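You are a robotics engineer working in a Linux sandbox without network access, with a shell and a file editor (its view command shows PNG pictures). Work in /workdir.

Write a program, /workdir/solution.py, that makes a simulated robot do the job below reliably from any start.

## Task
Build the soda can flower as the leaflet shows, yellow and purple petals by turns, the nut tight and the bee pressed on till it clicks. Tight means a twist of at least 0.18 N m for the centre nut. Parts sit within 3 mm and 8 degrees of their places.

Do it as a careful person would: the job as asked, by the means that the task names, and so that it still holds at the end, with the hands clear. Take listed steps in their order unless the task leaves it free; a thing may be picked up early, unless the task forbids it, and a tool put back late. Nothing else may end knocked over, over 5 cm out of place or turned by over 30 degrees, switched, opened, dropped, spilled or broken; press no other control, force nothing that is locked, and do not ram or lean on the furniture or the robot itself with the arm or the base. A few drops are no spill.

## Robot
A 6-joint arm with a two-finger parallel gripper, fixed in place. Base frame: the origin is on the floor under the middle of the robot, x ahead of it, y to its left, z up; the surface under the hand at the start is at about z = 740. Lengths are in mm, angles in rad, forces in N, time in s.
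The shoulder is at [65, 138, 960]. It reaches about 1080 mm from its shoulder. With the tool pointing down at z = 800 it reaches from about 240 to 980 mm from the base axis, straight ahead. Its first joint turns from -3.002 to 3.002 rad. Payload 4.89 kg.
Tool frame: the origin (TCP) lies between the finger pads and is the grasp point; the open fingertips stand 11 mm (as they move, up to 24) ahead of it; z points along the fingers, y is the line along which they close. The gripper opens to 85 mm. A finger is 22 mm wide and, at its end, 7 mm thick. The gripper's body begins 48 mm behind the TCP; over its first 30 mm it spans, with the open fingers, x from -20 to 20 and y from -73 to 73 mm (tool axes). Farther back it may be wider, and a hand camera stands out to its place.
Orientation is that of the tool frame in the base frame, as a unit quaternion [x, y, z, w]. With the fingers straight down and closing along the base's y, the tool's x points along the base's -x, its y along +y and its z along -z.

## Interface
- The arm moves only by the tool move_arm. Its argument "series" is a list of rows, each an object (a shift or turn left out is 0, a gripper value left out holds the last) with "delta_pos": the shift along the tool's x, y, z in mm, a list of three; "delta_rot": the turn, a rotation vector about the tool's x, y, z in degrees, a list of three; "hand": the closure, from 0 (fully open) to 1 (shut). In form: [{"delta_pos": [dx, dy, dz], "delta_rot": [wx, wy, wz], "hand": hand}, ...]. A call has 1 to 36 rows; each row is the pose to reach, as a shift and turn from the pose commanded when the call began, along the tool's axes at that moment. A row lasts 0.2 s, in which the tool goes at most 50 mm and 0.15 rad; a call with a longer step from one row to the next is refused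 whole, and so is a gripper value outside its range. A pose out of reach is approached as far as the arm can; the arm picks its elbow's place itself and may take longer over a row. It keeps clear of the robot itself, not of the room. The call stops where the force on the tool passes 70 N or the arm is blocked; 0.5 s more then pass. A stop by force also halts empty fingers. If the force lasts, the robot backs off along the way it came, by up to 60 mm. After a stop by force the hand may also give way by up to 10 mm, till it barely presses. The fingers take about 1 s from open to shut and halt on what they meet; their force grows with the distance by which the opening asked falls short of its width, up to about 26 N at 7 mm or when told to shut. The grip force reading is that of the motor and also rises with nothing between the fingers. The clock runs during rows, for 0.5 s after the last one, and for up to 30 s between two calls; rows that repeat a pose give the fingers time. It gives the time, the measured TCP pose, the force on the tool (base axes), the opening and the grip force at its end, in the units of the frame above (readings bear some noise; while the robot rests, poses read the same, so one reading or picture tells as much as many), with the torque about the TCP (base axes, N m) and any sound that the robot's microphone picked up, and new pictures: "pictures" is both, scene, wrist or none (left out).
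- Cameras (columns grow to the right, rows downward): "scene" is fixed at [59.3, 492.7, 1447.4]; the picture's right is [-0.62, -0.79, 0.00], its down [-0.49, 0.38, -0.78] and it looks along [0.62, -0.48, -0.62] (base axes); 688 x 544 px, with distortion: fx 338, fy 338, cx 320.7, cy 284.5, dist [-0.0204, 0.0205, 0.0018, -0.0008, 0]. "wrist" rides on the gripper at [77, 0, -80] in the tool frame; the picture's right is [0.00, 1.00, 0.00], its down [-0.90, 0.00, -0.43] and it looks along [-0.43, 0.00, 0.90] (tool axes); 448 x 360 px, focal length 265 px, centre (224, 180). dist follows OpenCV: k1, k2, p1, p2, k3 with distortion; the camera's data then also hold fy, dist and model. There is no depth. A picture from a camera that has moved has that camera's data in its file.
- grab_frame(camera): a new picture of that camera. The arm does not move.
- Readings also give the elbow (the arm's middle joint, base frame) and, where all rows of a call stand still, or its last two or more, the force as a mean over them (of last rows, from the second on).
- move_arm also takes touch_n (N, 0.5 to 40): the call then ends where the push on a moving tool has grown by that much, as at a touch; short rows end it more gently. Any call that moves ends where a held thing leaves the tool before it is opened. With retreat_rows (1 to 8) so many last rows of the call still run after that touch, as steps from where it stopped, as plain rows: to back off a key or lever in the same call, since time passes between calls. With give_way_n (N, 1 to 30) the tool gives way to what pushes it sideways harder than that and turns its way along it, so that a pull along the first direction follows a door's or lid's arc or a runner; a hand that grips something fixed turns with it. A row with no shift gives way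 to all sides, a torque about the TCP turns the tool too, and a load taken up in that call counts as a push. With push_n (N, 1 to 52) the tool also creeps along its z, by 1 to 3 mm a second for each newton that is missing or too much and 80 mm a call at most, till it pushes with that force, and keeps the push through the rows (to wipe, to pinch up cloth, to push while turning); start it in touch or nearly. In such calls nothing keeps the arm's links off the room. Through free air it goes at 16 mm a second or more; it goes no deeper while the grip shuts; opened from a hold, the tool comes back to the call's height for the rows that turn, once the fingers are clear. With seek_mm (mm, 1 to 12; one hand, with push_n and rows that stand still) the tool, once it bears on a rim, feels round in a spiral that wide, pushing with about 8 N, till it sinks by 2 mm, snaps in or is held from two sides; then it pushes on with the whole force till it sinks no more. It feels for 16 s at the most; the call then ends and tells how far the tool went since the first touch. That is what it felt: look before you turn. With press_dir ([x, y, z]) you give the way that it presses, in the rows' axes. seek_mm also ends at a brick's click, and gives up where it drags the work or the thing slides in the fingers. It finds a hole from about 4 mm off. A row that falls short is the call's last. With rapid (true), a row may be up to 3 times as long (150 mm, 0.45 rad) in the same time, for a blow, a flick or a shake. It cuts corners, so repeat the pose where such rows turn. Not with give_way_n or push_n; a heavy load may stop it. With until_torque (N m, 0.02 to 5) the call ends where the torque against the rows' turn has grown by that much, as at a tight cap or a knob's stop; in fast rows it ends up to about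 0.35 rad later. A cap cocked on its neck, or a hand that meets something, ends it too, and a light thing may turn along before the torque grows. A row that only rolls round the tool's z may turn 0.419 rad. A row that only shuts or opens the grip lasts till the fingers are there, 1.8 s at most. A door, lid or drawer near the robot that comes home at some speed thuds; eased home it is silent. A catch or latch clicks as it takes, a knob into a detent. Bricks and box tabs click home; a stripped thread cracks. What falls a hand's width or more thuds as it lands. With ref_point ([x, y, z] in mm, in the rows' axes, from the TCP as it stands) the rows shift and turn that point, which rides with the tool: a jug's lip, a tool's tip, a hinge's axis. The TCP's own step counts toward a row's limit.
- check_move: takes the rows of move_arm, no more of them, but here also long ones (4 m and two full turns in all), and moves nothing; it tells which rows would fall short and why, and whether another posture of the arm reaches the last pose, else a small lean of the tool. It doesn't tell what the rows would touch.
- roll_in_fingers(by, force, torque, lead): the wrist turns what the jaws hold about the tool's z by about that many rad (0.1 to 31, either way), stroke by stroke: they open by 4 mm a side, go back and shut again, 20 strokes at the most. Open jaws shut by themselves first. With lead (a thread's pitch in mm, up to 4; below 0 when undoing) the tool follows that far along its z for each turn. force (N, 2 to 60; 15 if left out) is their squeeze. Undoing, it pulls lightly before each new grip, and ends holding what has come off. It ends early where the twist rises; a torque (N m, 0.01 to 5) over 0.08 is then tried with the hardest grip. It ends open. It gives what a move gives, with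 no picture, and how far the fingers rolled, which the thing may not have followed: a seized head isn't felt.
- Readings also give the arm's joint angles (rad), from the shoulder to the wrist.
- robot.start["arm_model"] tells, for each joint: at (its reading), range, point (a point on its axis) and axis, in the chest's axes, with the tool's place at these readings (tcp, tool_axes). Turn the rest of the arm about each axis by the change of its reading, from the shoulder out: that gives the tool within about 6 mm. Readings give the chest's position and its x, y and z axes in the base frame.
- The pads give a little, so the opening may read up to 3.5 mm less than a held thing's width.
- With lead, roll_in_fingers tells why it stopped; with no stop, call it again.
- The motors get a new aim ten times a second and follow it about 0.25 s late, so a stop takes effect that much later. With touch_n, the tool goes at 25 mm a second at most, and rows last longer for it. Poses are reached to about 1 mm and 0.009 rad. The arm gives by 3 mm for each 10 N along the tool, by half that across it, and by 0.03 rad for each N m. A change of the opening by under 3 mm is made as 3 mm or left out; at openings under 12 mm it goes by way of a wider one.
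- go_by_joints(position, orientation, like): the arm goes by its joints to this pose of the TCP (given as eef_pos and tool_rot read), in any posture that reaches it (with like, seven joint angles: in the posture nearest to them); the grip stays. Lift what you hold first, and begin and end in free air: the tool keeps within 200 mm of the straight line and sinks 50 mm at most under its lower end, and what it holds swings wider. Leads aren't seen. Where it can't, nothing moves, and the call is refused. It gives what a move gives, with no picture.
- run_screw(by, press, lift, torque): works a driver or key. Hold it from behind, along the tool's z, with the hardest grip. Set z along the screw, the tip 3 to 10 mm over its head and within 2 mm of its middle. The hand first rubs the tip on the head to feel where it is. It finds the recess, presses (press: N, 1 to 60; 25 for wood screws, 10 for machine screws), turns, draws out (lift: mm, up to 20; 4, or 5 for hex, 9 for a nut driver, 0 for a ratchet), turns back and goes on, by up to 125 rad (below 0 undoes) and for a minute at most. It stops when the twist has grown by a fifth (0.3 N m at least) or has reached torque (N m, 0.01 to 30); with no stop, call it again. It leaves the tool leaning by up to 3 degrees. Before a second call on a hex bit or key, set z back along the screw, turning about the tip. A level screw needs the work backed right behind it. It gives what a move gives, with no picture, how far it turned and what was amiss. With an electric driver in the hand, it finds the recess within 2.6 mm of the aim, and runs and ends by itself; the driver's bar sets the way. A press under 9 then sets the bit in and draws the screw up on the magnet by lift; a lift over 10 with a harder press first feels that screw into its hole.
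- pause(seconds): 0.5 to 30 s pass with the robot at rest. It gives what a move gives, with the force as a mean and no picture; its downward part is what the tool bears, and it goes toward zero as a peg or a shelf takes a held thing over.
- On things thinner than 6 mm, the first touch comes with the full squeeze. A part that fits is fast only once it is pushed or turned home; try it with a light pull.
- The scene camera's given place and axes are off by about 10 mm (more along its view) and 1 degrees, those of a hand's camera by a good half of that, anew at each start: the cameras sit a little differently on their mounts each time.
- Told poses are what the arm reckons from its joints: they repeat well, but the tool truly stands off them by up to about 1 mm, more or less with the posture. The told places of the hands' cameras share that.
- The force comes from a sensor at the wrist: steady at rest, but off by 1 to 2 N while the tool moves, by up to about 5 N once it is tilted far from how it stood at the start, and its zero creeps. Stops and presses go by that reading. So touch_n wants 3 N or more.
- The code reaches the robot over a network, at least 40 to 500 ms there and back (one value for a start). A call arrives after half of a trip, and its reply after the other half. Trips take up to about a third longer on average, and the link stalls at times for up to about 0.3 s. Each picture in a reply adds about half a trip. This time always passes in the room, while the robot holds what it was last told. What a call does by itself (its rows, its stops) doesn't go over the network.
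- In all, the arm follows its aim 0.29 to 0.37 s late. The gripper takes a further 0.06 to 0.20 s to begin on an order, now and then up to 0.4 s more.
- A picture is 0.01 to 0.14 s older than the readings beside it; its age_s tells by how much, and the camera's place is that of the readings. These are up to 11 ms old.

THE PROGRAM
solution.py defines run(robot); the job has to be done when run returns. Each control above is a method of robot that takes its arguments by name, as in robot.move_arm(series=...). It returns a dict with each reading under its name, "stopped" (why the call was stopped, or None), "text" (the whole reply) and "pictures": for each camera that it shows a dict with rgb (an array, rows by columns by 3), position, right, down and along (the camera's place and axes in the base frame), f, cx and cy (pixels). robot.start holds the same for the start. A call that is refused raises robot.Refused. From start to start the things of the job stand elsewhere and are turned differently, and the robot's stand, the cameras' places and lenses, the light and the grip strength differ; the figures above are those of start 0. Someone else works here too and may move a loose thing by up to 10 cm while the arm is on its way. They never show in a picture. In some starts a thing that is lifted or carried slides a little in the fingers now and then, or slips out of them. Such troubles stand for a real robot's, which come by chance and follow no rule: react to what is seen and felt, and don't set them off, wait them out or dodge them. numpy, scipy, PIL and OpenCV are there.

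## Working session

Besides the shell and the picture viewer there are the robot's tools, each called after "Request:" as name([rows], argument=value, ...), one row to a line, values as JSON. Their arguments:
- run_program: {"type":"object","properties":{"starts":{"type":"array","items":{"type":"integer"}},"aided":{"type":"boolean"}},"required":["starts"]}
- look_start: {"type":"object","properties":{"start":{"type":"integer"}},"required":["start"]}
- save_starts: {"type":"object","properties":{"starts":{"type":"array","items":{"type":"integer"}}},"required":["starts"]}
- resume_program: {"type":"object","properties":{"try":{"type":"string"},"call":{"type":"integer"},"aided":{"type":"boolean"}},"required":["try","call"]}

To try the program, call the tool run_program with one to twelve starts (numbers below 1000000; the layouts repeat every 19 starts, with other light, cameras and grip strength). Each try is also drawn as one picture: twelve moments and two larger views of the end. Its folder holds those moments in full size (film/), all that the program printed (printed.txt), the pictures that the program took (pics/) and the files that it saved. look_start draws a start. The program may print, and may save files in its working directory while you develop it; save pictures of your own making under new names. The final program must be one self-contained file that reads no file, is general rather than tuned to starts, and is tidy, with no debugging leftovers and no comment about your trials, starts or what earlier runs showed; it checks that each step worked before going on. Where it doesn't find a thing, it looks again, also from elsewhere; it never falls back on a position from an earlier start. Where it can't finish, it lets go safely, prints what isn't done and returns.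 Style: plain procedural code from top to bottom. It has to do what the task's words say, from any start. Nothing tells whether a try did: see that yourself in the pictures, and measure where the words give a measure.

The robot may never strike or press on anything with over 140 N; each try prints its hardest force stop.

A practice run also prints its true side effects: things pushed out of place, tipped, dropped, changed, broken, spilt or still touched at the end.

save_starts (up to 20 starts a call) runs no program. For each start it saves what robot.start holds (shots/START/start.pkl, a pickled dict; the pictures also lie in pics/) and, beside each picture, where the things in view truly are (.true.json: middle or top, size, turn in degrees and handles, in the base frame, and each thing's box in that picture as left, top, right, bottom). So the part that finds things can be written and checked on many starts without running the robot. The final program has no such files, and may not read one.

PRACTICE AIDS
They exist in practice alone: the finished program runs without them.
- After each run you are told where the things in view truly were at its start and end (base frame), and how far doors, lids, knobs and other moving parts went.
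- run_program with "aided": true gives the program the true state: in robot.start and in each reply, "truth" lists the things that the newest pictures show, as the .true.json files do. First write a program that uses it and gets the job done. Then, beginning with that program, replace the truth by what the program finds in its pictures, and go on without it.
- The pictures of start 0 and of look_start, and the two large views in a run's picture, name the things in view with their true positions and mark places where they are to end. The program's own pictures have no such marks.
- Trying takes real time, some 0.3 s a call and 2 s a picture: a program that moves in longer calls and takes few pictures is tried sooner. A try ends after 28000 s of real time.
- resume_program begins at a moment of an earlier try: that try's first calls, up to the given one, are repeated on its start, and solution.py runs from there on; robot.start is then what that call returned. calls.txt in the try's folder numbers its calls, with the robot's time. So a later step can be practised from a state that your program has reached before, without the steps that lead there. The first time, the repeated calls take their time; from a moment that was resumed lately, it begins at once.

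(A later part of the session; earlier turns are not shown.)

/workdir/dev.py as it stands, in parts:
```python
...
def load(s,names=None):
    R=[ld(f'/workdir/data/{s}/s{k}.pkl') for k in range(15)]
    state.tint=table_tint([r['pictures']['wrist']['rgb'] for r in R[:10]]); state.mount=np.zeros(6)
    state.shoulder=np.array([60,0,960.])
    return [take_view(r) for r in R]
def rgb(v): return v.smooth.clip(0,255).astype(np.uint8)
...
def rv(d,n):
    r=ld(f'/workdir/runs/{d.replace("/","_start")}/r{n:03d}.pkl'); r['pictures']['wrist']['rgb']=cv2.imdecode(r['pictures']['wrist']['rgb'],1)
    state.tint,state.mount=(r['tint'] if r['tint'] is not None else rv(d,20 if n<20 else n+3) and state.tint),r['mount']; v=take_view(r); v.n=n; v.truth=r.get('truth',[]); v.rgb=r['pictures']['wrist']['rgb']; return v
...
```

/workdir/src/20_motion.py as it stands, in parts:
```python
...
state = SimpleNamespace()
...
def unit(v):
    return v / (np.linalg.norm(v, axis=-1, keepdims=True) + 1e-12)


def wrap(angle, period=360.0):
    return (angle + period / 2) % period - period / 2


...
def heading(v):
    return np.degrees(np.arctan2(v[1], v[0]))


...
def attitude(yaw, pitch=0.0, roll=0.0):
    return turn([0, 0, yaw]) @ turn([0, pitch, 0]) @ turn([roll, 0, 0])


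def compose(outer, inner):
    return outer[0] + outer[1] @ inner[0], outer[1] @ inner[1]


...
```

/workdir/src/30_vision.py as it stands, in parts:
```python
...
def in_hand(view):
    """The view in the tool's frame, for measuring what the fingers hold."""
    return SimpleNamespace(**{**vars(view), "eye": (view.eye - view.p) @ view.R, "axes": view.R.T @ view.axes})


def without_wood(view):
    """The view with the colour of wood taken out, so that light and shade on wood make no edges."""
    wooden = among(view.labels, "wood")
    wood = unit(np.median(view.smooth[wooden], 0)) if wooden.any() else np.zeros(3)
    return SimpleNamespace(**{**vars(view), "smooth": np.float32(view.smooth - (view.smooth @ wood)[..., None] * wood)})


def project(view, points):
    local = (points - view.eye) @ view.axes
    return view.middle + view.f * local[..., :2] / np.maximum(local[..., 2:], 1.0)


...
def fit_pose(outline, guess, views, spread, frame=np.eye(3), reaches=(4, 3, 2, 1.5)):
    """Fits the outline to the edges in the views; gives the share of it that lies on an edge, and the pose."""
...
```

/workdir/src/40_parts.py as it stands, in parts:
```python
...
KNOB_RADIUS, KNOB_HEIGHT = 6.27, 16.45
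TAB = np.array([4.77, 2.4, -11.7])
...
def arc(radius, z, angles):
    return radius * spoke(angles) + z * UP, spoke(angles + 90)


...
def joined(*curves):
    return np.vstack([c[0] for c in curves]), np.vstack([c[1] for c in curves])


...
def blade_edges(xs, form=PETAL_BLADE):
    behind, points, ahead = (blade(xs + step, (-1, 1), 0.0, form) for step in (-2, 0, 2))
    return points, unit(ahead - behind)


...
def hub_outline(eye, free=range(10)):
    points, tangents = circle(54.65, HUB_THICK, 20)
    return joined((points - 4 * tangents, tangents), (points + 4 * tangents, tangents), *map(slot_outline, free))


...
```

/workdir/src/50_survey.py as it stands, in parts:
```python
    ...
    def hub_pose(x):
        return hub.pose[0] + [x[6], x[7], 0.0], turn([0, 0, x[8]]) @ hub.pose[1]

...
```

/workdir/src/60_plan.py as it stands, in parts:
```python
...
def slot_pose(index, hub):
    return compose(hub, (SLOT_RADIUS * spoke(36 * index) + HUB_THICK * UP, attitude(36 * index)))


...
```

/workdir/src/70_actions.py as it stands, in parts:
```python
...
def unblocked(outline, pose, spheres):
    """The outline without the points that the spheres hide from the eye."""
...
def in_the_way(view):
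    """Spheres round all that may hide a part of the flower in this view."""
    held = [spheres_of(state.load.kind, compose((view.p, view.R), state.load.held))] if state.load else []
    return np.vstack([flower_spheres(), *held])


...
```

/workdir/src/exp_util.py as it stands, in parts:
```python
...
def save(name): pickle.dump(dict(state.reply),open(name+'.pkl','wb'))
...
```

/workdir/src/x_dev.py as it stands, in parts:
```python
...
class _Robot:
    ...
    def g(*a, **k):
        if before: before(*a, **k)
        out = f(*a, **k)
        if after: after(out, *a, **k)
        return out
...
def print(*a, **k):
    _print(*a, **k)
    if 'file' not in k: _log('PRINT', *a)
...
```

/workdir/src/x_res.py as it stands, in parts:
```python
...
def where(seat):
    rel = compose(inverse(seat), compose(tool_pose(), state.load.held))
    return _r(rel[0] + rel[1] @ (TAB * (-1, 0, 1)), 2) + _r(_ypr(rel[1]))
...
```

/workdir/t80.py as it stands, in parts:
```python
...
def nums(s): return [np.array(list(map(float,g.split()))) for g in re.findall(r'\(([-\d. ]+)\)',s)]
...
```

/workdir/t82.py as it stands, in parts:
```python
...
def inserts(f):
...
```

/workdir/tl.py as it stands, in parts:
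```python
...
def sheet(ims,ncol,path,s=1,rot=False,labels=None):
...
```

View /workdir/v/a.png

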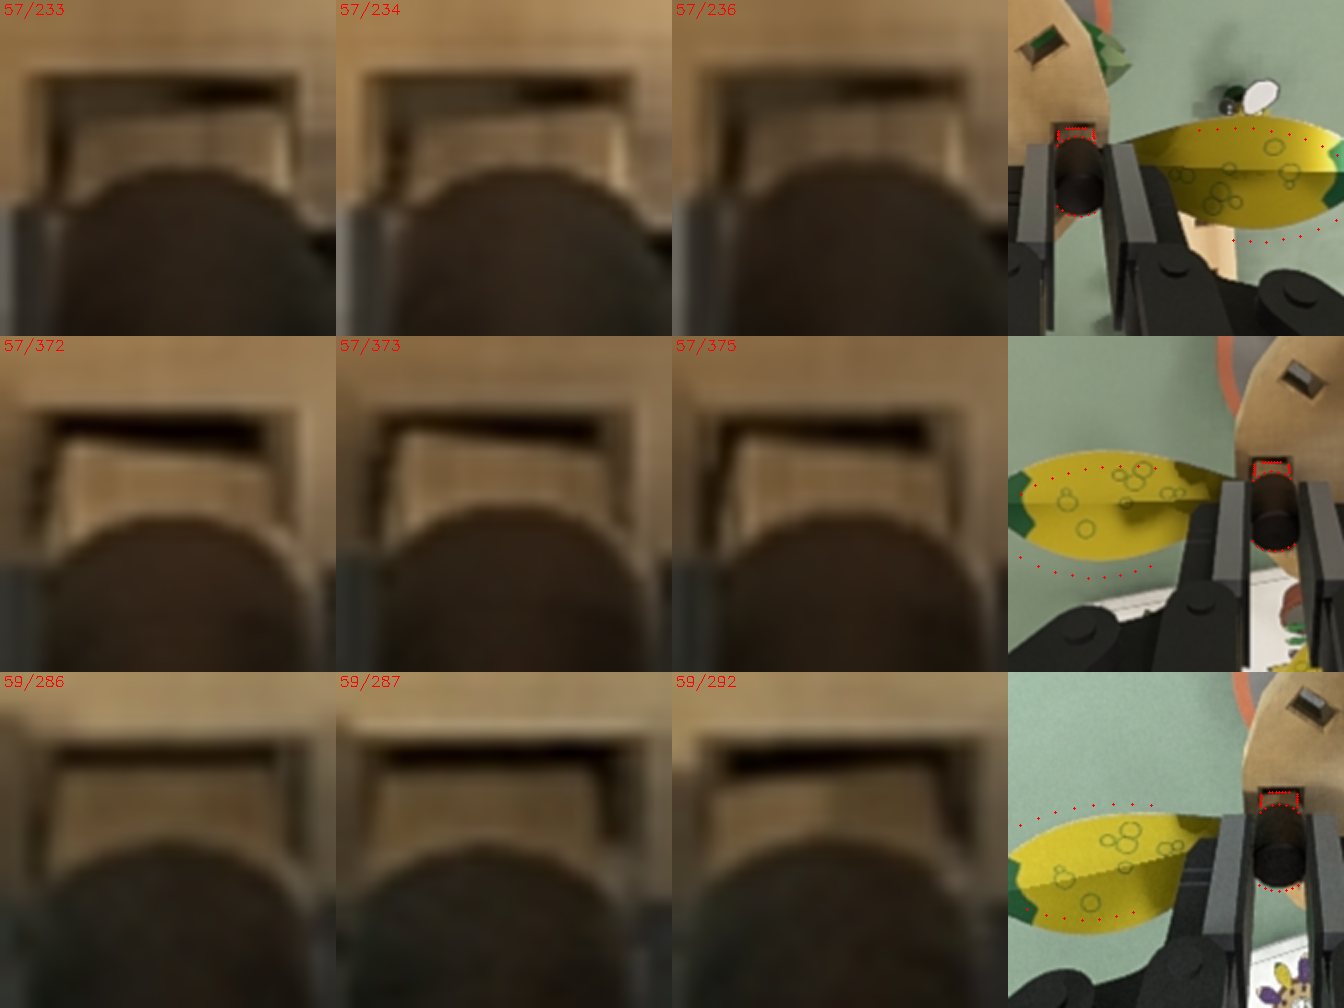

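```bash
cd /workdir && cat > t85.py <<'E'
from t82 import *
def inhand(v,held):
    v=without_wood(in_hand(v)); p,R=held
    o=lambda eye: joined(blade_edges(np.linspace(28,66,14)),arc(KNOB_RADIUS,KNOB_HEIGHT,heading(-eye)+np.linspace(-60,60,9)),arc(KNOB_RADIUS,0.0,heading(eye)+np.linspace(-50,50,7)))
    sh,(p1,R1)=max((fit_pose(o,(p,R@attitude(y)),[v],[0.3,0.1,0.2,0.2,0.3,3]) for y in (0,-3,3,-6,6,-10,10)),key=lambda f:f[0])
    return sh,heading((R.T@R1)[:,0]),p1-p
if __name__=='__main__':
  for f in sys.argv[1:]:
    print('==',f)
    for o in inserts(f):
        ns=[n for n in sorted(int(g[-7:-4]) for g in glob.glob(f+'/r[0-9][0-9][0-9].pkl')) if o.n0<=n<=o.tabs[-1][0]]
        out=[]
        for n in ns:
            sh,y,d=inhand(rv(o.run,n),o.held); out.append(('| ' if n==o.tabs[0][0] else '')+('%.1f'%y if sh>.45 else '(%.0f)'%y))
        print(o.n0,'%+d'%np.sign(o.hy[0]),' '.join(out),'' if o.ok else 'ABORT','THUD'*o.thud,flush=True)
E
python3 t85.py runs/062_start{57,58,59} > /tmp/a.txt & python3 t85.py runs/062_start{68,71,74} > /tmp/b.txt; wait; cat /tmp/a.txt /tmp/b.txt
```

```text
== runs/062_start57
182 +1 0.0 -0.0 -0.1 -0.1 | 0.0 0.0 0.0  
218 +1 -0.1 -0.1 -0.1 -0.1 | 5.0 5.0 5.0 5.0 ABORT 
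276 +1 0.0 -0.0 0.0 0.0 | 0.3 0.3  
311 +1 0.0 0.0 -0.2 -0.0 0.0 0.0 0.0 | 0.1 0.1 -0.0 0.0 0.1 -0.0 0.1  
357 -1 0.1 0.1 -0.1 -0.1 | -6.5 -6.5 -6.6 -7.0 ABORT 
416 +1 -0.1 -0.1 -0.1 -0.1 -0.2 | -0.2 -0.1 -0.1 -0.1  
455 -1 0.0 0.1 0.0 0.2 | 0.1 0.2 0.3 0.3 0.3  
494 +1 -0.0 0.1 -0.3 -0.3 | 0.2  
529 +1 0.2 -0.1 -0.0 -0.1 -0.1 | -0.1 -0.1  
566 -1 -0.0 0.3 0.1 -0.0 | 0.1 0.2 0.1 -0.1  
603 -1 0.2 0.1 -0.0 0.0 | -0.2 -0.3 -0.4 -0.3 -0.3 -0.3  
657 +1 -0.6 0.1 -0.2 -0.2 0.1 | 4.4 4.4 4.6 4.2 4.6 4.6 4.6 4.6 4.6 4.6 ABORT 
724 +1 -0.0 0.1 -0.1 -0.2 0.0 | -0.3 0.1 0.1  
== runs/062_start58
160 +1 -0.1 -0.1 -0.1 -0.0 | -0.1 -0.1 -0.0  
196 -1 -0.1 -0.1 -0.1 -0.3 -0.2 -0.2 | -0.7 -0.7 -0.6 -0.7  
237 -1 -0.1 0.1 -0.0 0.1 | -0.0 -0.2  
272 -1 0.2 0.1 0.2 0.1 | 0.2  
306 -1 -0.1 -0.0 -0.2 -0.4 -0.2 | -0.5 -0.4 -0.5 -0.5 -0.5 -0.5 -0.5  
349 +1 0.0 -0.2 -0.1 -0.2 | 0.6 0.5 0.4  
385 -1 0.1 0.1 -0.1 0.1 | -0.0 -0.1 -5.1 -5.2 -5.2 -5.2 ABORT 
446 -1 0.2 0.2 0.2 0.3 | 0.3 0.3 0.3 0.3 0.3  
484 -1 0.1 0.2 0.1 0.0 | 0.1 0.1 0.1  
520 -1 0.1 0.1 -0.1 0.3 | 0.2 0.2 0.2 0.3 0.3 0.2  THUD
559 +1 0.0 0.1 0.4 0.4 0.3 | 0.4 0.7  
649 +1 -0.3 0.1 -0.1 -0.1 0.1 -0.2 -0.1 | -0.1  
== runs/062_start59
199 -1 0.1 0.0 0.1 0.0 | 0.0 -0.1  
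234 +1 -0.3 -0.2 -0.2 -0.2 | -0.0 0.0 0.0 0.0  
271 -1 0.2 0.2 0.2 0.1 | 0.1 0.1 0.1 0.1 5.5 5.5 5.6 ABORT 
333 -1 -0.0 -0.0 -0.2 -0.3 | -0.4 -0.4 -0.2 -0.5 -0.4 -0.5 -0.5  
373 +1 -0.1 0.0 -0.0 0.1 0.0 | -0.2 0.0  
410 -1 0.1 -0.0 0.1 -0.0 | 0.1 0.1 0.1 0.1 0.1 0.1  
== runs/062_start68
328 -1 0.1 0.1 0.1 -0.1 -0.0 | -0.5 -0.6  
365 -1 0.3 0.1 -0.2 0.1 | 0.1  
399 +1 -0.0 -0.0 -0.1 -0.1 | 0.1 0.3  
434 +1 0.1 -0.1 -0.0 -0.0 | -0.2 -0.2 -0.2 -0.2  
471 -1 0.0 -0.2 -0.2 -0.1 | -0.2 -0.1 -0.1  
507 +1 -0.0 -0.0 -0.1 -0.2 -0.2 | -0.1 -0.1 -0.0 -0.1  
546 +1 -0.1 -0.1 -0.1 -0.1 | -0.4 -0.4 -0.4 -0.4  
583 +1 -0.0 -0.1 -0.1 0.0 | -0.0  
617 +1 0.7 -0.0 0.2 0.2 0.7 0.4 0.4 | 0.3 0.4 0.4 0.2 ABORT 
== runs/062_start71
218 -1 -0.0 -0.2 0.1 -0.2 | 0.0 0.1  
253 +1 -0.0 -0.1 0.1 -0.1 | -0.1 -0.2 -0.2 -0.1  
290 +1 -0.1 -0.2 -0.1 -0.1 | -0.5 -0.5 -0.5 -0.5 -0.5  
328 -1 0.1 0.1 0.1 0.2 | 0.1 0.3  
363 +1 0.1 0.1 0.1 0.0 | 0.2 0.2 0.3  
399 -1 0.1 0.1 -0.1 0.1 | -0.1 -0.1 -0.1 0.0 -0.1 -0.1 -0.1 -0.1 -0.0  
441 -1 0.1 0.1 -0.1 0.0 | -0.1 -0.2 -0.2 -0.2 -0.2  
480 -1 0.1 -0.1 0.0 -0.3 | -0.1 -0.3 -0.2  THUD
569 +1 0.1 -0.0 0.0 0.1 | 0.1 0.1 0.1 0.1  THUD
696 -1 -0.2 -0.2 -0.2 -0.2 | -0.4 -0.4 -0.4 -0.3  
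734 +1 -0.1 -0.1 -0.1 -0.1 | -0.3 -0.3 -0.3 -0.4 -0.3 -0.3 -0.3  
774 -1 0.0 -0.0 -0.1 0.1 | 0.0 0.1 0.0 0.0  
811 -1 0.1 0.1 -0.0 0.1 | -0.1 -0.1 -0.1 -0.2 -0.1  
849 +1 0.2 0.1 0.2 0.2 | -0.1 0.1 0.1 -0.1  
== runs/062_start74
176 +1 -0.2 0.1 0.0 -0.1 | 0.3 0.3 0.3 0.3 0.3  
214 -1 0.0 -0.0 -0.1 0.0 | -0.1 -0.1 -0.0 -0.1  
251 +1 -0.0 -0.1 -0.0 -0.1 | 0.1 0.1 0.0 0.1 0.0  
289 -1 0.1 0.1 0.2 0.1 | -0.3 -0.5  
324 -1 0.1 0.1 0.1 0.1 | -0.2 -0.2  
359 -1 0.0 -0.0 -0.1 -0.1 | -0.3 -0.4 -0.4 -0.3 -0.5  THUD
```

```bash
cd /workdir && ls runs/062_start59/r4[0-3]*.pkl | xargs -n1 basename | tr '\n' ' '; python3 - <<'E'
import glob,re,pickle,cv2,numpy as np
from tl import sheet
ims=[];lab=[]
for s,ns in ((59,(417,430,438)),(71,(487,497,505)),(74,(366,378,386))):
    for n in ns:
        while not glob.glob(f'runs/062_start{s}/r{n:03d}.pkl'): n-=1
        r=pickle.load(open(f'runs/062_start{s}/r{n:03d}.pkl','rb')); im=cv2.imdecode(r['pictures']['wrist']['rgb'],1)
        ims.append(im[:330]); lab.append(f'{s}/{n}')
sheet(ims,3,'v/a.png',1,False,lab)
E
```

```text
r400.pkl r401.pkl r402.pkl r403.pkl r405.pkl r411.pkl r413.pkl r415.pkl r417.pkl r425.pkl r426.pkl r427.pkl r428.pkl r429.pkl r430.pkl r438.pkl r439.pkl 
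```

View /workdir/v/a.png

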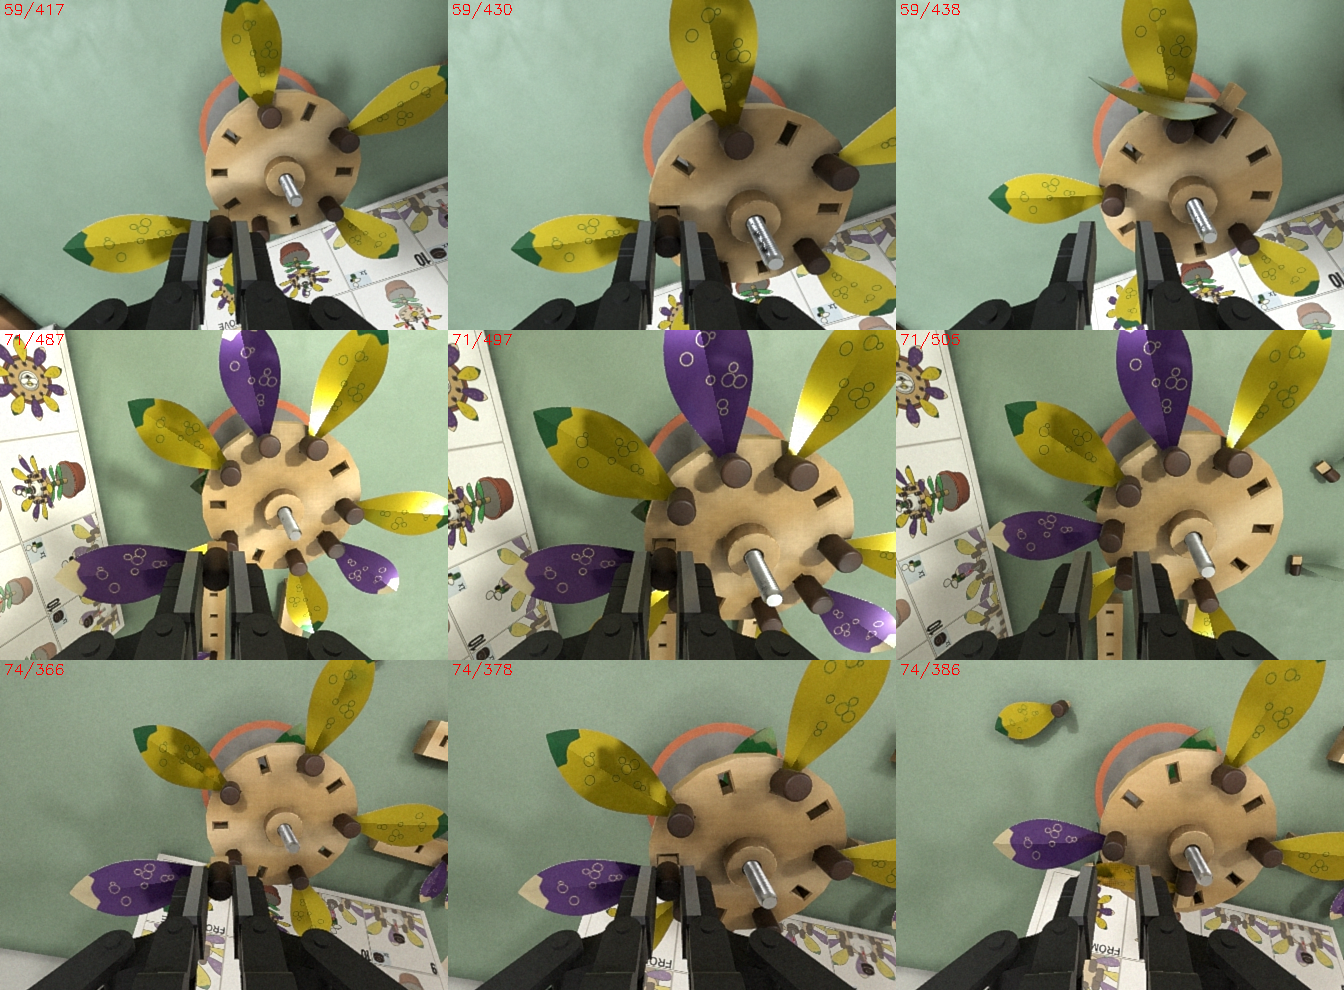

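```bash
cd /workdir; cat src/x_exp9.py; cat t77.py; python3 t70.py | cut -c1-120
```

```text
_L.rec, _L.loads = [], []
def _brief(r):
    P = [t for t in r.get('truth', []) if 'petal' in t['name'] and t['centre'][2] > 780 and not (r['finger_gap'] < 15 and apart(t['centre'], r['eef_pos']) < 36 and t['tilt'] < 3)]
    return "".join("X" if not 889 < t["centre"][2] < 903 else '%d' % min(9, t['tilt']) for t in P)
def _pic():
    run_poses([state.aim], look=True); return _L.n
_wrap('show_load', after=lambda out, pose: _L.loads.append(out.n))
_seat = seat_petal
def seat_petal(part, index, touched, error):
    rec = dict(index=index, kind=part.kind, touched=touched, held=part.held, gripped=part.gripped, clear=part.clearness, hub=hub_pose(), built=dict(state.built),
               stand=state.stand, loads=_L.loads[:], A=_L.n, T=[], R=[], rest=part.pose)
    _L.loads.clear(); b = [_brief(state.reply)]
    axes = slot_pose(index, hub_pose())[1]
    sink(TAB_AIM[2] + error[2] + 3.5, 9); rec['B'] = _pic(); b.append(_brief(state.reply)); p0 = state.aim; res = []
    for key, axis, offsets in (('T', 1, (1.2, 2.2, 0, -1.2, 0.3)), ('R', 0, (0.9, 1.5, -0.8, -1.4))):
        for o in offsets:
            run_poses(poses_between(state.aim, shifted(p0, o * axes[:, axis]), 0.35) + [shifted(p0, o * axes[:, axis])], look=True); rec[key].append(_L.n)
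            res.append(tab_offset(take_view(state.reply), index, touched)[axis])
        b.append(_brief(state.reply))
    move(p0, step=0.5); move(shifted(p0, 12 * UP), step=2)
    _L.rec.append(rec); _pk.dump(_L.rec, open('rec.pkl', 'wb'))
    aim = TAB_AIM.copy()
    TAB_AIM[:2] = np.clip([(max(res[5:]) + min(res[5:])) / 2, (max(res[:5]) + min(res[:5])) / 2], -0.9, 0.9)
    p, R = holding_at(shifted(slot_pose(index, hub_pose()), axes @ TAB_AIM))
    error = hover((level(p, touched - STEM_OVER_HUB + TAB_AIM[2]), R), lambda: tab_miss(index, touched), look=True)
    rec['A2'] = _L.n; b.append(_brief(state.reply)); c = TAB_AIM.copy(); TAB_AIM[:] = aim
    _seat(part, index, touched, error); b.append(_brief(state.reply))
    _pk.dump(_L.rec, open('rec.pkl', 'wb'))
    _log('PROBE', index, part.kind, _r(c[:2], 2), _r(res, 2), *b)
_rec = recover
def recover():
    if sum(i in state.built for i in range(10)) > 0 and not (state.load and 'slid' in state.setbacks[-1][1]): state.load = None; raise Stuck('end of experiment')
    _rec()
from dev import *
rows=[]
for S in (0,8,12,13,29,44,53):
    L=open(f'runs/061_start{S}/log.txt').read().split('\n'); recs=pickle.load(open(f'runs/061_start{S}/rec.pkl','rb'))
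    P=[l for l in L if l.startswith('PROBE')]
    for rec,l in zip(recs,P):
        c,res=nums(l)[:2]; s=1 if rec['held'][1][0,1]>0 else -1
        rows.append((S,s,len(rec['built'])-7,*c,np.ptp(res[5:]),np.ptp(res[:5]),rec['clear'],rec['held'][0][1],rec['held'][0][0]-rec['gripped'][0][0]))
A=np.array(rows)
for s in (1,-1):
    B=A[A[:,1]==s]; print(s,len(B),'r',np.median(B[:,3]).round(2),B[:,3].std().round(2),'t',np.median(B[:,4]).round(2),B[:,4].std().round(2))
for S in (0,8,12,13,29,44,53):
    B=A[A[:,0]==S]; print(S,' '.join('%s(%.2f %.2f)'%('+' if b[1]>0 else '-',b[3],b[4]) for b in B))
print('corr r*s vs held y',np.corrcoef(A[:,3]*A[:,1],A[:,8])[0,1],'t*s vs dx',np.corrcoef(A[:,4]*A[:,1],A[:,9])[0,1])
0 0 y + hover r,t 0.14 -0.08 moved -0.01 0.14 sum r 0.13 above seat 0.80 ypr [ 0.2 -0.2 -0. ] heldz 33.2 x 0.16 y 0.15 [
0 4 y + hover r,t -0.13 -0.03 moved -0.01 -0.10 sum r -0.13 above seat 1.00 ypr [-0.2  0.  -0.1] heldz 32.4 x -0.06 y 0.
0 8 y + hover r,t -0.13 -0.16 moved 0.25 -0.20 sum r 0.11 above seat 0.60 ypr [ 0.1 -0.1 -0. ] heldz 32.7 x -0.34 y 0.12
0 2 y + hover r,t -0.02 -0.10 moved 0.13 0.06 sum r 0.11 above seat 0.60 ypr [-0.1  0.2 -0.2] heldz 32.5 x -0.01 y 0.06 
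0 6 y - hover r,t -0.12 0.18 moved -0.25 -0.77 sum r -0.37 above seat 0.90 ypr [-0.  -0.3  0.3] heldz 32.8 x 0.36 y -0.1
0 7 p - hover r,t 0.17 -0.07 moved -0.18 0.08 sum r -0.02 above seat 0.90 ypr [-0.3  0.1  0.1] heldz 32.8 x -0.47 y -0.1
8 6 y - hover r,t 0.15 0.09 moved -0.22 -0.23 sum r -0.07 above seat 1.50 ypr [-0.3  0.4 -0.1] heldz 32.5 x -0.41 y 0.06
8 0 y + hover r,t 0.16 -0.08 moved 0.09 -0.04 sum r 0.25 above seat 1.20 ypr [-0.2  0.2 -0. ] heldz 32.1 x -0.34 y 0.05 
8 2 y + hover r,t 0.16 0.14 moved -0.10 0.02 sum r 0.06 above seat 1.50 ypr [-0.1  0.3 -0.2] heldz 32.8 x -0.33 y 0.01 [
8 4 y + hover r,t -0.05 0.06 moved -0.05 -0.31 sum r -0.10 above seat 1.10 ypr [ 0.1 -0.2 -0.2] heldz 32.9 x -0.21 y 0.0
8 8 y - hover r,t 0.16 -0.04 moved 0.07 0.07 sum r 0.23 above seat 0.30 ypr [-0.4  0.1 -0. ] heldz 32.5 x 0.33 y 0.06 [(
8 9 p + hover r,t -0.04 0.02 moved 0.28 0.15 sum r 0.24 above seat 0.80 ypr [-0.4  0.3  0.1] heldz 32.9 x -0.48 y 0.13 [
8 3 p + hover r,t -0.09 0.11 moved 0.14 0.00 sum r 0.05 above seat 0.70 ypr [ 0.4  0.1 -0.4] heldz 32.4 x -0.20 y 0.03 [
8 7 p - hover r,t 0.00 -0.15 moved -0.30 0.04 sum r -0.30 above seat 1.30 ypr [0.2 0.  0.1] heldz 32.4 x -0.03 y 0.06 []
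12 2 y + hover r,t -0.06 -0.20 moved 0.24 -0.16 sum r 0.17 above seat 0.70 ypr [ 0.2 -0.3  0.2] heldz 32.8 x 0.21 y 0.10
12 8 y - hover r,t 0.04 0.05 moved 0.22 0.01 sum r 0.27 above seat 0.70 ypr [-0.1 -0.   0. ] heldz 32.6 x 0.28 y -0.14 [
12 6 y - hover r,t -0.14 0.11 moved 0.07 -0.07 sum r -0.06 above seat 1.20 ypr [0.1 0.1 0.2] heldz 32.7 x 0.32 y 0.03 [(
12 0 y - hover r,t 0.12 0.11 moved 0.29 -0.13 sum r 0.41 above seat 1.10 ypr [-0.1  0.3  0.2] heldz 32.6 x 0.15 y -0.06 
12 4 y - hover r,t -0.12 0.01 moved 0.26 0.15 sum r 0.14 above seat 0.90 ypr [-0.2  0.  -0.2] heldz 32.5 x -0.05 y -0.34
12 9 p - hover r,t -0.06 0.09 moved -0.02 0.22 sum r -0.08 above seat 0.45 ypr [-0.2 -0.1  0.1] heldz 32.5 x -0.20 y -0.
12 5 p - hover r,t -0.17 0.14 moved 0.19 -0.12 sum r 0.02 above seat 1.20 ypr [ 0.1  0.1 -0.2] heldz 33.1 x -0.31 y -0.0
12 1 p - hover r,t 0.19 -0.19 moved 0.00 0.00 sum r 0.19 above seat 0.90 ypr [ 0.1 -0.  -0. ] heldz 32.7 x 0.42 y -0.20 
12 7 p - hover r,t -0.01 0.04 moved -0.08 -0.12 sum r -0.09 above seat 0.60 ypr [-0.  -0.2  0.1] heldz 32.9 x 0.66 y -0.
12 3 p + hover r,t -0.08 -0.18 moved 0.02 -0.22 sum r -0.06 above seat 0.70 ypr [ 0.   0.2 -0.1] heldz 33.1 x -0.04 y 0.
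13 0 y + hover r,t -0.04 -0.17 moved 0.26 -0.15 sum r 0.22 above seat 0.80 ypr [-0.1  0.1  0. ] heldz 32.8 x 0.18 y 0.14
13 4 y + hover r,t 0.07 0.10 moved 0.01 -0.10 sum r 0.08 above seat 1.20 ypr [-0.2  0.1  0. ] heldz 33.0 x -0.35 y -0.14
13 8 y - hover r,t -0.05 0.15 moved 0.00 0.14 sum r -0.05 above seat 0.40 ypr [ 0.2 -0.1 -0. ] heldz 32.5 x 0.01 y -0.12
13 6 y - hover r,t 0.16 0.03 moved -0.09 -0.04 sum r 0.07 above seat 0.90 ypr [ 0.  -0.1 -0.1] heldz 33.4 x -0.51 y 0.05
13 2 y - hover r,t 0.06 0.04 moved 0.10 -0.02 sum r 0.16 above seat 0.30 ypr [ 0.2 -0.   0. ] heldz 32.6 x 0.07 y -0.20 
13 7 p - hover r,t 0.15 -0.02 moved -0.04 -0.20 sum r 0.11 above seat 1.20 ypr [-0.2  0.2  0.4] heldz 33.1 x -0.26 y -0.
13 3 p - hover r,t 0.12 0.16 moved -0.21 0.08 sum r -0.08 above seat 1.40 ypr [ 0.  -0.1 -0.2] heldz 32.3 x 0.14 y -0.10
13 9 p - hover r,t -0.07 -0.01 moved 0.13 -0.29 sum r 0.06 above seat 0.90 ypr [0.2 0.5 0.1] heldz 32.7 x -0.10 y -0.04 
13 1 p + hover r,t 0.11 0.14 moved -0.13 0.05 sum r -0.02 above seat -0.10 ypr [-0.  0. -0.] heldz 33.0 x 0.60 y 0.07 []
13 5 p + hover r,t -0.04 0.02 moved -0.12 0.19 sum r -0.16 above seat 0.60 ypr [ 0.   0.2 -0.3] heldz 33.4 x -1.59 y 0.0
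29 2 y + hover r,t -0.09 0.10 moved 0.00 0.00 sum r -0.09 above seat 1.00 ypr [ 0.   0.1 -0.1] heldz 32.9 x -0.29 y 0.07
29 8 y + hover r,t -0.16 -0.09 moved -0.16 0.38 sum r -0.31 above seat 1.20 ypr [-0.2  0.3 -0. ] heldz 32.8 x 0.13 y 0.2
29 4 y + hover r,t 0.07 0.02 moved -0.10 -0.10 sum r -0.03 above seat 0.75 ypr [-0.3  0.1 -0. ] heldz 32.4 x 0.27 y 0.03
29 6 y - hover r,t 0.15 -0.10 moved -0.19 0.26 sum r -0.04 above seat 0.40 ypr [ 0.  -0.  -0.1] heldz 32.8 x -0.53 y -0.
29 0 y - hover r,t -0.22 -0.11 moved -0.02 0.14 sum r -0.25 above seat 1.50 ypr [ 0.  -0.  -0.2] heldz 32.2 x 0.47 y -0.
44 0 y + hover r,t -0.18 -0.06 moved 0.09 0.05 sum r -0.09 above seat 1.20 ypr [-0.2  0.2 -0. ] heldz 32.3 x -0.08 y 0.0
44 6 y + hover r,t 0.17 -0.11 moved 0.10 -0.01 sum r 0.27 above seat 0.80 ypr [-0.  -0.1  0.3] heldz 32.9 x 0.01 y 0.24 
44 4 y - hover r,t 0.16 0.09 moved -0.11 0.26 sum r 0.05 above seat 1.00 ypr [-0.4 -0.2 -0.1] heldz 33.1 x 0.24 y -0.07 
44 8 y - hover r,t 0.10 -0.07 moved 0.29 0.90 sum r 0.39 above seat 0.90 ypr [ 0.4  0.1 -0. ] heldz 32.7 x -0.27 y -0.19
44 2 y - hover r,t -0.10 0.17 moved -0.14 -0.01 sum r -0.24 above seat 1.10 ypr [ 0.   0.1 -0. ] heldz 32.5 x 0.01 y -0.
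44 9 p + hover r,t 0.20 -0.00 moved -0.05 0.13 sum r 0.15 above seat 0.80 ypr [-0.3 -0.5 -0.2] heldz 32.2 x 0.50 y 0.16 
44 5 p - hover r,t 0.09 -0.08 moved 0.05 -0.09 sum r 0.14 above seat 0.90 ypr [-0.1  0.1 -0.2] heldz 32.9 x 0.08 y 0.03 
44 3 p - hover r,t 0.06 0.01 moved -0.19 -0.05 sum r -0.14 above seat 1.00 ypr [ 0.2  0.  -0. ] heldz 32.5 x -0.24 y 0.0
44 1 p + hover r,t 0.10 -0.09 moved 0.21 0.19 sum r 0.32 above seat 0.80 ypr [ 0.   0.2 -0.1] heldz 32.4 x 0.05 y -0.02 
44 7 p + hover r,t -0.03 0.01 moved 0.11 0.30 sum r 0.08 above seat 1.50 ypr [ 0.4 -0.1  0.1] heldz 34.9 x 3.88 y 0.14 [
53 0 y + hover r,t -0.07 -0.07 moved -0.08 0.06 sum r -0.15 above seat 1.20 ypr [-0.   0.4 -0.2] heldz 32.5 x -0.76 y 0.
53 4 y + hover r,t -0.15 0.16 moved -0.00 -0.20 sum r -0.15 above seat 1.50 ypr [-0.  -0.2  0.2] heldz 32.6 x -0.60 y 0.
53 8 y - hover r,t -0.02 0.11 moved -0.06 0.08 sum r -0.08 above seat 0.80 ypr [-0.2 -0.1 -0.1] heldz 32.3 x 0.07 y -0.3
53 6 y - hover r,t -0.22 -0.06 moved -0.04 -0.22 sum r -0.25 above seat 1.20 ypr [-0.1  0.3  0.2] heldz 32.9 x -0.30 y -
53 2 y + hover r,t -0.15 -0.07 moved -0.25 -0.13 sum r -0.40 above seat 1.30 ypr [0.2 0.3 0.1] heldz 32.7 x 0.13 y -0.04
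53 7 p - hover r,t 0.11 -0.13 moved -0.06 0.13 sum r 0.05 above seat 1.40 ypr [ 0.3  0.  -0.3] heldz 33.2 x -0.63 y -0.1
53 1 p + hover r,t -0.14 -0.07 moved -0.19 0.25 sum r -0.33 above seat 1.10 ypr [-0.3  0.1  0. ] heldz 32.5 x 0.25 y -0.
53 5 p - hover r,t -0.05 -0.10 moved -0.22 0.04 sum r -0.27 above seat 1.20 ypr [-0.3  0.1  0.4] heldz 32.6 x -0.71 y 0.
53 9 p - hover r,t -0.16 0.13 moved -0.10 -0.10 sum r -0.26 above seat 0.80 ypr [ 0.1  0.2 -0.4] heldz 32.5 x -0.35 y -0
```

```bash
cd /workdir && python3 t77.py; grep PROBE runs/061_start12/log.txt | cut -c1-140 | head -6
```

```text
1 27 r 0.12 0.26 t 0.14 0.35
-1 31 r 0.1 0.16 t 0.07 0.28
0 +(0.04 0.35) +(-0.49 0.19) +(0.28 -0.01) +(0.74 0.90) -(-0.12 0.02) -(-0.13 0.08)
8 -(0.21 -0.24) +(0.28 -0.06) +(0.22 0.01) +(-0.16 -0.24) -(0.15 0.01) +(0.09 -0.18) +(-0.01 0.48) -(0.17 0.33)
12 +(-0.08 -0.04) -(0.09 0.11) -(0.08 -0.24) -(0.04 -0.12) -(0.14 0.02) -(0.22 0.14) -(0.20 0.39) -(0.30 0.15) -(0.10 -0.90) +(-0.20 0.90)
13 +(0.20 0.25) +(-0.22 0.58) -(0.17 -0.10) -(-0.00 0.24) -(0.07 -0.04) -(0.17 -0.24) -(0.04 0.51) -(0.08 0.09) +(0.09 -0.40) +(0.31 0.53)
29 +(0.12 0.42) +(-0.05 0.07) +(-0.32 0.40) -(0.01 0.09) -(0.26 -0.14)
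44 +(0.26 0.05) +(0.24 0.17) -(0.48 0.24) -(-0.02 -0.02) -(0.00 0.28) +(0.49 0.14) -(0.07 0.37) -(0.02 0.11) +(0.19 0.84) +(0.31 0.29)
53 +(0.19 -0.16) +(-0.18 0.05) -(0.37 0.07) -(-0.24 -0.01) +(-0.23 -0.14) -(0.46 0.03) +(0.27 -0.28) -(0.45 0.26) -(0.12 -0.60)
corr r*s vs held y 0.37450146746651186 t*s vs dx 0.014563846394675626
PROBE 2 yellow (-0.08 -0.04) (0.25 0.24 -0.35 -0.28 0.27 0.29 0.32 -0.47 -0.43)      1
PROBE 8 yellow (0.09 0.11) (0.33 0.32 -0.23 -0.25 0.47 0.51 0.41 -0.25 -0.33) 1 1 1 1 1 11
PROBE 6 yellow (0.08 -0.24) (0.08 0.19 -0.38 -0.68 0.19 0.12 0.51 -0.18 -0.35) 11 11 11 12 11 211
PROBE 0 yellow (0.04 -0.12) (0.28 -0.07 -0.46 -0.51 0.20 0.44 0.44 -0.31 -0.36) 211 111 112 211 111 1111
PROBE 4 yellow (0.14 0.02) (0.25 0.32 -0.05 -0.29 0.29 0.54 0.53 -0.18 -0.25) 1111 1111 1111 2121 1111 11111
PROBE 9 purple (0.22 0.14) (0.45 0.25 -0.15 -0.17 0.40 0.57 0.57 -0.13 -0.11) 11111 11111 11111 21112 11111 11111
```

```bash
cd /workdir && cat > t86.py <<'E'
from t82 import *
def profile(v,pts,tan,lo=-4,hi=4):
    px=project(v,pts); nr=unit(project(v,pts+0.1*tan)-px)[:,::-1]*[-1,1]; nr*=np.sign(nr[:,1:]+1e-9) if abs(nr[0,1])>.7 else np.sign(nr[:,:1])
    st=np.arange(lo,hi+.01,.1); g=(px[:,None]+nr[:,None]*st[:,None]).astype(np.float32)
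    return st,cv2.remap(v.rgb.astype(np.float32),g[...,0],g[...,1],cv2.INTER_CUBIC).mean(0)
def edge(st,pr,a,b,sign=0):
    d=np.gradient(pr.mean(1),st)*sign if sign else np.linalg.norm(np.gradient(pr,st,axis=0),axis=1)
    m=(st>a)&(st<b); k=np.where(m,d,-1e9).argmax(); w=np.maximum(d-0.5*d[k],0)*(abs(st-st[k])<1.2)
    return (w*st).sum()/(w.sum()+1e-9),d[k]
if __name__=='__main__':
  rows=[]
  for f in sys.argv[1:]:
    for o in inserts(f):
        if not o.ok: continue
        s=np.sign(o.hy[0]); res=[]
        ns=[n for n in sorted(int(g[-7:-4]) for g in glob.glob(f+'/r[0-9][0-9][0-9].pkl')) if o.n0<=n<=o.tabs[-1][0]]
        def tabedge(n,sign):
            v=rv(o.run,n); tab=compose((v.p,v.R),o.held); side=np.sign((v.eye-tab[0])@tab[1][:,1])
            pts=tab[0]+np.array([(x,side*TAB[1],TAB[2]) for x in np.linspace(-3,3,13)])@tab[1].T
            return edge(*profile(v,pts,np.tile(tab[1][:,0],(13,1))),-1.5,1.5,sign)
        clean=[tabedge(n,0) for n in ns if n<o.tabs[0][0]]; hov=[tabedge(t[0],1) for t in o.tabs]
        n,est,hp,hyaw,p=o.tabs[-1]; v=rv(o.run,n); hub=(hp,attitude(hyaw)); idx=round(wrap(o.ang-hyaw)/36)%10; mouth,ax=slot_pose(idx,hub); side=np.sign((v.eye-mouth)@ax[:,1])
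        pts=mouth+np.array([(x,side*3.75,0) for x in np.linspace(-3.5,3.5,15)])@ax.T
        se=edge(*profile(v,pts,np.tile(ax[:,0],(15,1))),-1.5,2,-1)
        print(o.run,o.n0,'%+d'%s,'clean',' '.join('%5.2f'%c[0] for c in clean[:1]),'(%2.0f)'%clean[0][1],'hover %5.2f (%2.0f) sd %.2f'%(np.mean([h[0] for h in hov]),hov[-1][1],np.std([h[0] for h in hov])),'slot %5.2f (%2.0f)'%se,'THUD'*o.thud)
        rows.append((clean[0][0],np.mean([h[0] for h in hov]),se[0]))
  A=np.array(rows); print(np.median(A,0).round(2),A.std(0).round(2),np.corrcoef(A.T).round(2))
E
python3 t86.py runs/062_start{59,74,71} > /tmp/a.txt & python3 t86.py runs/062_start{57,58,60,62,64,66,67,68,75} | tail -3 > /tmp/b.txt; wait; cat /tmp/a.txt /tmp/b.txt
```

```text
062/59 199 -1 clean  0.20 (102) hover -0.04 (34) sd 0.04 slot  0.76 (38) 
062/59 234 +1 clean  0.44 (71) hover -0.07 (49) sd 0.01 slot  0.65 (71) 
062/59 333 -1 clean  0.24 (44) hover  0.08 (64) sd 0.05 slot  0.73 (56) 
062/59 373 +1 clean  0.37 (74) hover  0.30 (36) sd 0.00 slot  0.31 (55) 
062/59 410 -1 clean  0.75 (59) hover  0.11 (40) sd 0.03 slot  0.57 (84) 
062/74 176 +1 clean  0.29 (50) hover  0.19 (53) sd 0.11 slot  0.35 (49) 
062/74 214 -1 clean  0.29 (18) hover  0.20 (65) sd 0.02 slot  1.00 (58) 
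062/74 251 +1 clean  0.34 (114) hover  0.02 (72) sd 0.15 slot  0.62 (72) 
062/74 289 -1 clean  0.20 (134) hover -0.12 (63) sd 0.11 slot  0.38 (60) 
062/74 324 -1 clean  0.14 (57) hover -0.20 (58) sd 0.03 slot  0.78 (58) 
062/74 359 -1 clean -0.50 (63) hover -0.32 (53) sd 0.06 slot  0.64 (60) THUD
062/71 218 -1 clean -0.06 (21) hover -0.19 (34) sd 0.03 slot  0.45 (44) 
062/71 253 +1 clean  0.80 (63) hover  0.61 (43) sd 0.03 slot  0.41 (48) 
062/71 290 +1 clean  0.34 (23) hover  0.25 (37) sd 0.02 slot  0.47 (56) 
062/71 328 -1 clean  0.75 (29) hover  0.48 (59) sd 0.03 slot  0.38 (72) 
062/71 363 +1 clean  0.26 (52) hover -0.16 (62) sd 0.02 slot  0.55 (80) 
062/71 399 -1 clean  0.03 (46) hover -0.23 (46) sd 0.04 slot  0.44 (56) 
062/71 441 -1 clean  0.36 (105) hover -0.39 (32) sd 0.07 slot  0.84 (34) 
062/71 480 -1 clean  0.33 (47) hover  0.70 (17) sd 0.03 slot  0.60 (40) THUD
062/71 569 +1 clean  0.09 (20) hover  0.08 (44) sd 0.02 slot  0.45 (67) THUD
062/71 696 -1 clean -0.21 (97) hover -0.39 (36) sd 0.01 slot  0.41 (33) 
062/71 734 +1 clean  0.31 (132) hover  0.10 (37) sd 0.02 slot  0.69 (41) 
062/71 774 -1 clean  0.31 (106) hover -0.21 (27) sd 0.07 slot  1.08 (32) 
062/71 811 -1 clean  0.81 (64) hover  0.47 (54) sd 0.02 slot  0.69 (41) 
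062/71 849 +1 clean  0.37 (32) hover  0.08 (51) sd 0.03 slot  0.83 (55) 
[0.31 0.08 0.6 ] [0.29 0.29 0.2 ] [[ 1.    0.68  0.01]
 [ 0.68  1.   -0.23]
 [ 0.01 -0.23  1.  ]]
[0.37 0.11 0.74] [0.53 0.41 0.26] [[ 1.    0.74  0.16]
 [ 0.74  1.   -0.08]
 [ 0.16 -0.08  1.  ]]
```

```bash
cd /workdir && cat > t87.py <<'E'
from t86 import *
from t85 import inhand
def tabedge(v,held,sign):
    tab=compose((v.p,v.R),held); side=np.sign((v.eye-tab[0])@tab[1][:,1])
    pts=tab[0]+np.array([(x,side*TAB[1],TAB[2]) for x in np.linspace(-3,3,13)])@tab[1].T
    return edge(*profile(v,pts,np.tile(tab[1][:,0],(13,1))),-1.5,1.5,sign)
D=[]
for S in (0,8,12,13,29,44,53):
    d='061/%d'%S; L=open(f'runs/061_start{S}/log.txt').read().split('\n'); recs=pickle.load(open(f'runs/061_start{S}/rec.pkl','rb'))
    for rec,l in zip(recs,[l for l in L if l.startswith('PROBE')]):
        c,res=nums(l)[:2]; state.built,state.stand=rec['built'],rec['stand']; state.load=SimpleNamespace(kind=rec['kind'],held=rec['held'])
        o=SimpleNamespace(S=S,rec=rec,c=c,res=res,n=len(rec['built'])-7)
        o.loads=[rv(d,n) for n in rec['loads']]; o.A=rv(d,rec['A']); o.A2=rv(d,rec['A2']); o.B=rv(d,rec['B']); o.T=[rv(d,n) for n in rec['T']]; o.R=[rv(d,n) for n in rec['R']]
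        o.twist=[inhand(v,rec['held'])[1] for v in (o.A,o.A2)]
        for v in o.loads+[o.A,o.A2,o.B]+o.T+o.R: v.truth=None; v.smooth=None
        D.append(o)
pickle.dump(D,open('/tmp/probe.pkl','wb'))
E
python3 t87.py; cat > t88.py <<'E'
from t86 import *
def tabedge(v,held,sign):
    tab=compose((v.p,v.R),held); side=np.sign((v.eye-tab[0])@tab[1][:,1])
    pts=tab[0]+np.array([(x,side*TAB[1],TAB[2]) for x in np.linspace(-3,3,13)])@tab[1].T
    return edge(*profile(v,pts,np.tile(tab[1][:,0],(13,1))),-1.5,1.5,sign)
def load():
    D=pickle.load(open('/tmp/probe.pkl','rb'))
    for o in D:
        for v in o.loads+[o.A,o.A2,o.B]+o.T+o.R: v.smooth=cv2.GaussianBlur(v.rgb.astype(np.float32),(0,0),0.7)
    return D
def use(o):
    rec=o.rec; state.built,state.stand=rec['built'],rec['stand']; state.load=SimpleNamespace(kind=rec['kind'],held=rec['held'])
def hubfit(view):
    p, R = guess = hub_pose()
    free, spheres = [slot for slot in range(10) if slot not in state.built], in_the_way(view)
    outline = unblocked(lambda eye: hub_outline(eye, free), guess, spheres[spheres[:, 2] > p[2] + 9])
    return fit_pose(outline, guess, [view], [2, 2, 0.3, 0.05, 0.05, 3])[1]
def slotedge(v,index):
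    mouth,ax=slot_pose(index,hubfit(v)); side=np.sign((v.eye-mouth)@ax[:,1])
    pts=mouth+np.array([(x,side*3.75,0) for x in np.linspace(-3.5,3.5,15)])@ax.T
    return edge(*profile(v,pts,np.tile(ax[:,0],(15,1))),-1.5,2.2,-1)[0],side
if __name__=='__main__':
    rows=[]
    for o in load():
        use(o); h=o.rec['held']; se,side=slotedge(o.A,o.rec['index'])
        T=o.res[:5]; hi=np.sort(T)[-3:].mean(); lo=np.sort(T)[:2].mean()
        seT=np.mean([slotedge(v,o.rec['index'])[0] for v in o.T])
        rows.append((o.S,o.n,side,side*o.c[1],side*(hi+lo)/2,hi-lo,tabedge(o.loads[0],h,0)[0],tabedge(o.A,h,1)[0],tabedge(o.A2,h,1)[0],se,seT,*o.twist))
        print(' '.join('%5.2f'%x for x in rows[-1]))
    A=np.array(rows); np.save('/tmp/A.npy',A); A=A[(abs(A[:,-2:])<2).all(1)]; print(len(A)); print(A.mean(0).round(2),A.std(0).round(2)); print(np.corrcoef(A[:,4:11].T).round(2))
E
python3 t88.py | tail -32
```

```text
29.00  3.00 -1.00 -0.09 -0.11  0.70 -0.10 -0.42 -0.60  0.76  0.05 -0.18 -0.27
29.00  4.00 -1.00  0.14  0.15  0.61 -0.07 -0.19  0.05  0.85  0.25 -0.44 -0.55
44.00  0.00  1.00  0.05  0.09  0.60  1.40 -0.10 -0.12  0.33 -0.10  0.29  0.65
44.00  1.00  1.00  0.17  0.18  0.58  0.26  0.08  0.09  0.99  0.35  0.04  0.24
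44.00  2.00 -1.00 -0.24 -0.27  0.19  0.16 -0.23 -0.14  0.78 -1.64 -0.09 -0.60
44.00  3.00 -1.00  0.02  0.08  0.46 -0.05 -0.01 -0.06  0.48 -0.20 -0.17 -0.11
44.00  4.00 -1.00 -0.28 -0.27  0.69  0.05 -0.36 -0.26  0.71  0.24 -0.46 -0.86
44.00  5.00  1.00  0.14  0.10  0.43  0.36  0.20  0.16  0.48  0.43  0.26  0.46
44.00  6.00 -1.00 -0.37 -0.37  0.59  0.28 -0.04 -0.05  0.85  0.60  0.03  0.15
44.00  7.00 -1.00 -0.11 -0.12  0.56  0.23  0.16  0.12  0.92  0.27  0.03 -0.04
44.00  8.00  1.00  0.84  0.24  1.53  0.16  0.14  0.29  0.45  0.58  0.36  0.35
44.00  9.00  1.00  0.29  0.30  0.36 -0.30  0.11 -0.35  0.01 -0.17 -0.10  1.23
53.00  0.00  1.00 -0.16 -0.19  0.72 -1.90 -0.30 -0.28  0.53  0.11 -0.09 -0.11
53.00  1.00  1.00  0.05  0.04  0.63  0.30  0.30  0.37  0.69  0.57 -0.04 -0.01
53.00  2.00 -1.00 -0.07 -0.00  0.70  0.06 -0.05 -0.05  0.39 -0.01 -0.47 -0.73
53.00  3.00 -1.00  0.01  0.05  0.68  0.38 -0.06 -0.12  0.81  0.03  0.08  0.20
53.00  4.00  1.00 -0.14 -0.15  0.66  0.19  0.13  0.18  0.82  0.32 -0.56 -0.71
53.00  5.00 -1.00 -0.03 -0.03  0.67  0.48  0.26  0.08  0.23  0.33 -0.28 -0.31
53.00  6.00  1.00 -0.28 -0.31  0.57  0.42  0.26  0.26  0.39  0.28  0.00 -0.11
53.00  7.00 -1.00 -0.26  0.03  1.09  0.56 -0.16 -0.23  0.69 -0.14 -0.03 -0.40
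53.00  8.00 -1.00  0.60  0.56  0.48  1.03  1.00  0.93  0.46  0.37 -0.16  0.02
58
[23.72  3.86 -0.07  0.07  0.05  0.67  0.31  0.11  0.07  0.65  0.21 -0.09
 -0.09] [18.5   2.69  1.    0.33  0.28  0.37  0.54  0.31  0.36  0.29  0.4   0.27
  0.44]
[[ 1.    0.49  0.34  0.66  0.6  -0.09 -0.19]
 [ 0.49  1.    0.1   0.11  0.17 -0.03 -0.02]
 [ 0.34  0.1   1.    0.57  0.25 -0.1   0.  ]
 [ 0.66  0.11  0.57  1.    0.65 -0.11  0.08]
 [ 0.6   0.17  0.25  0.65  1.    0.18 -0.12]
 [-0.09 -0.03 -0.1  -0.11  0.18  1.    0.15]
 [-0.19 -0.02  0.    0.08 -0.12  0.15  1.  ]]
```

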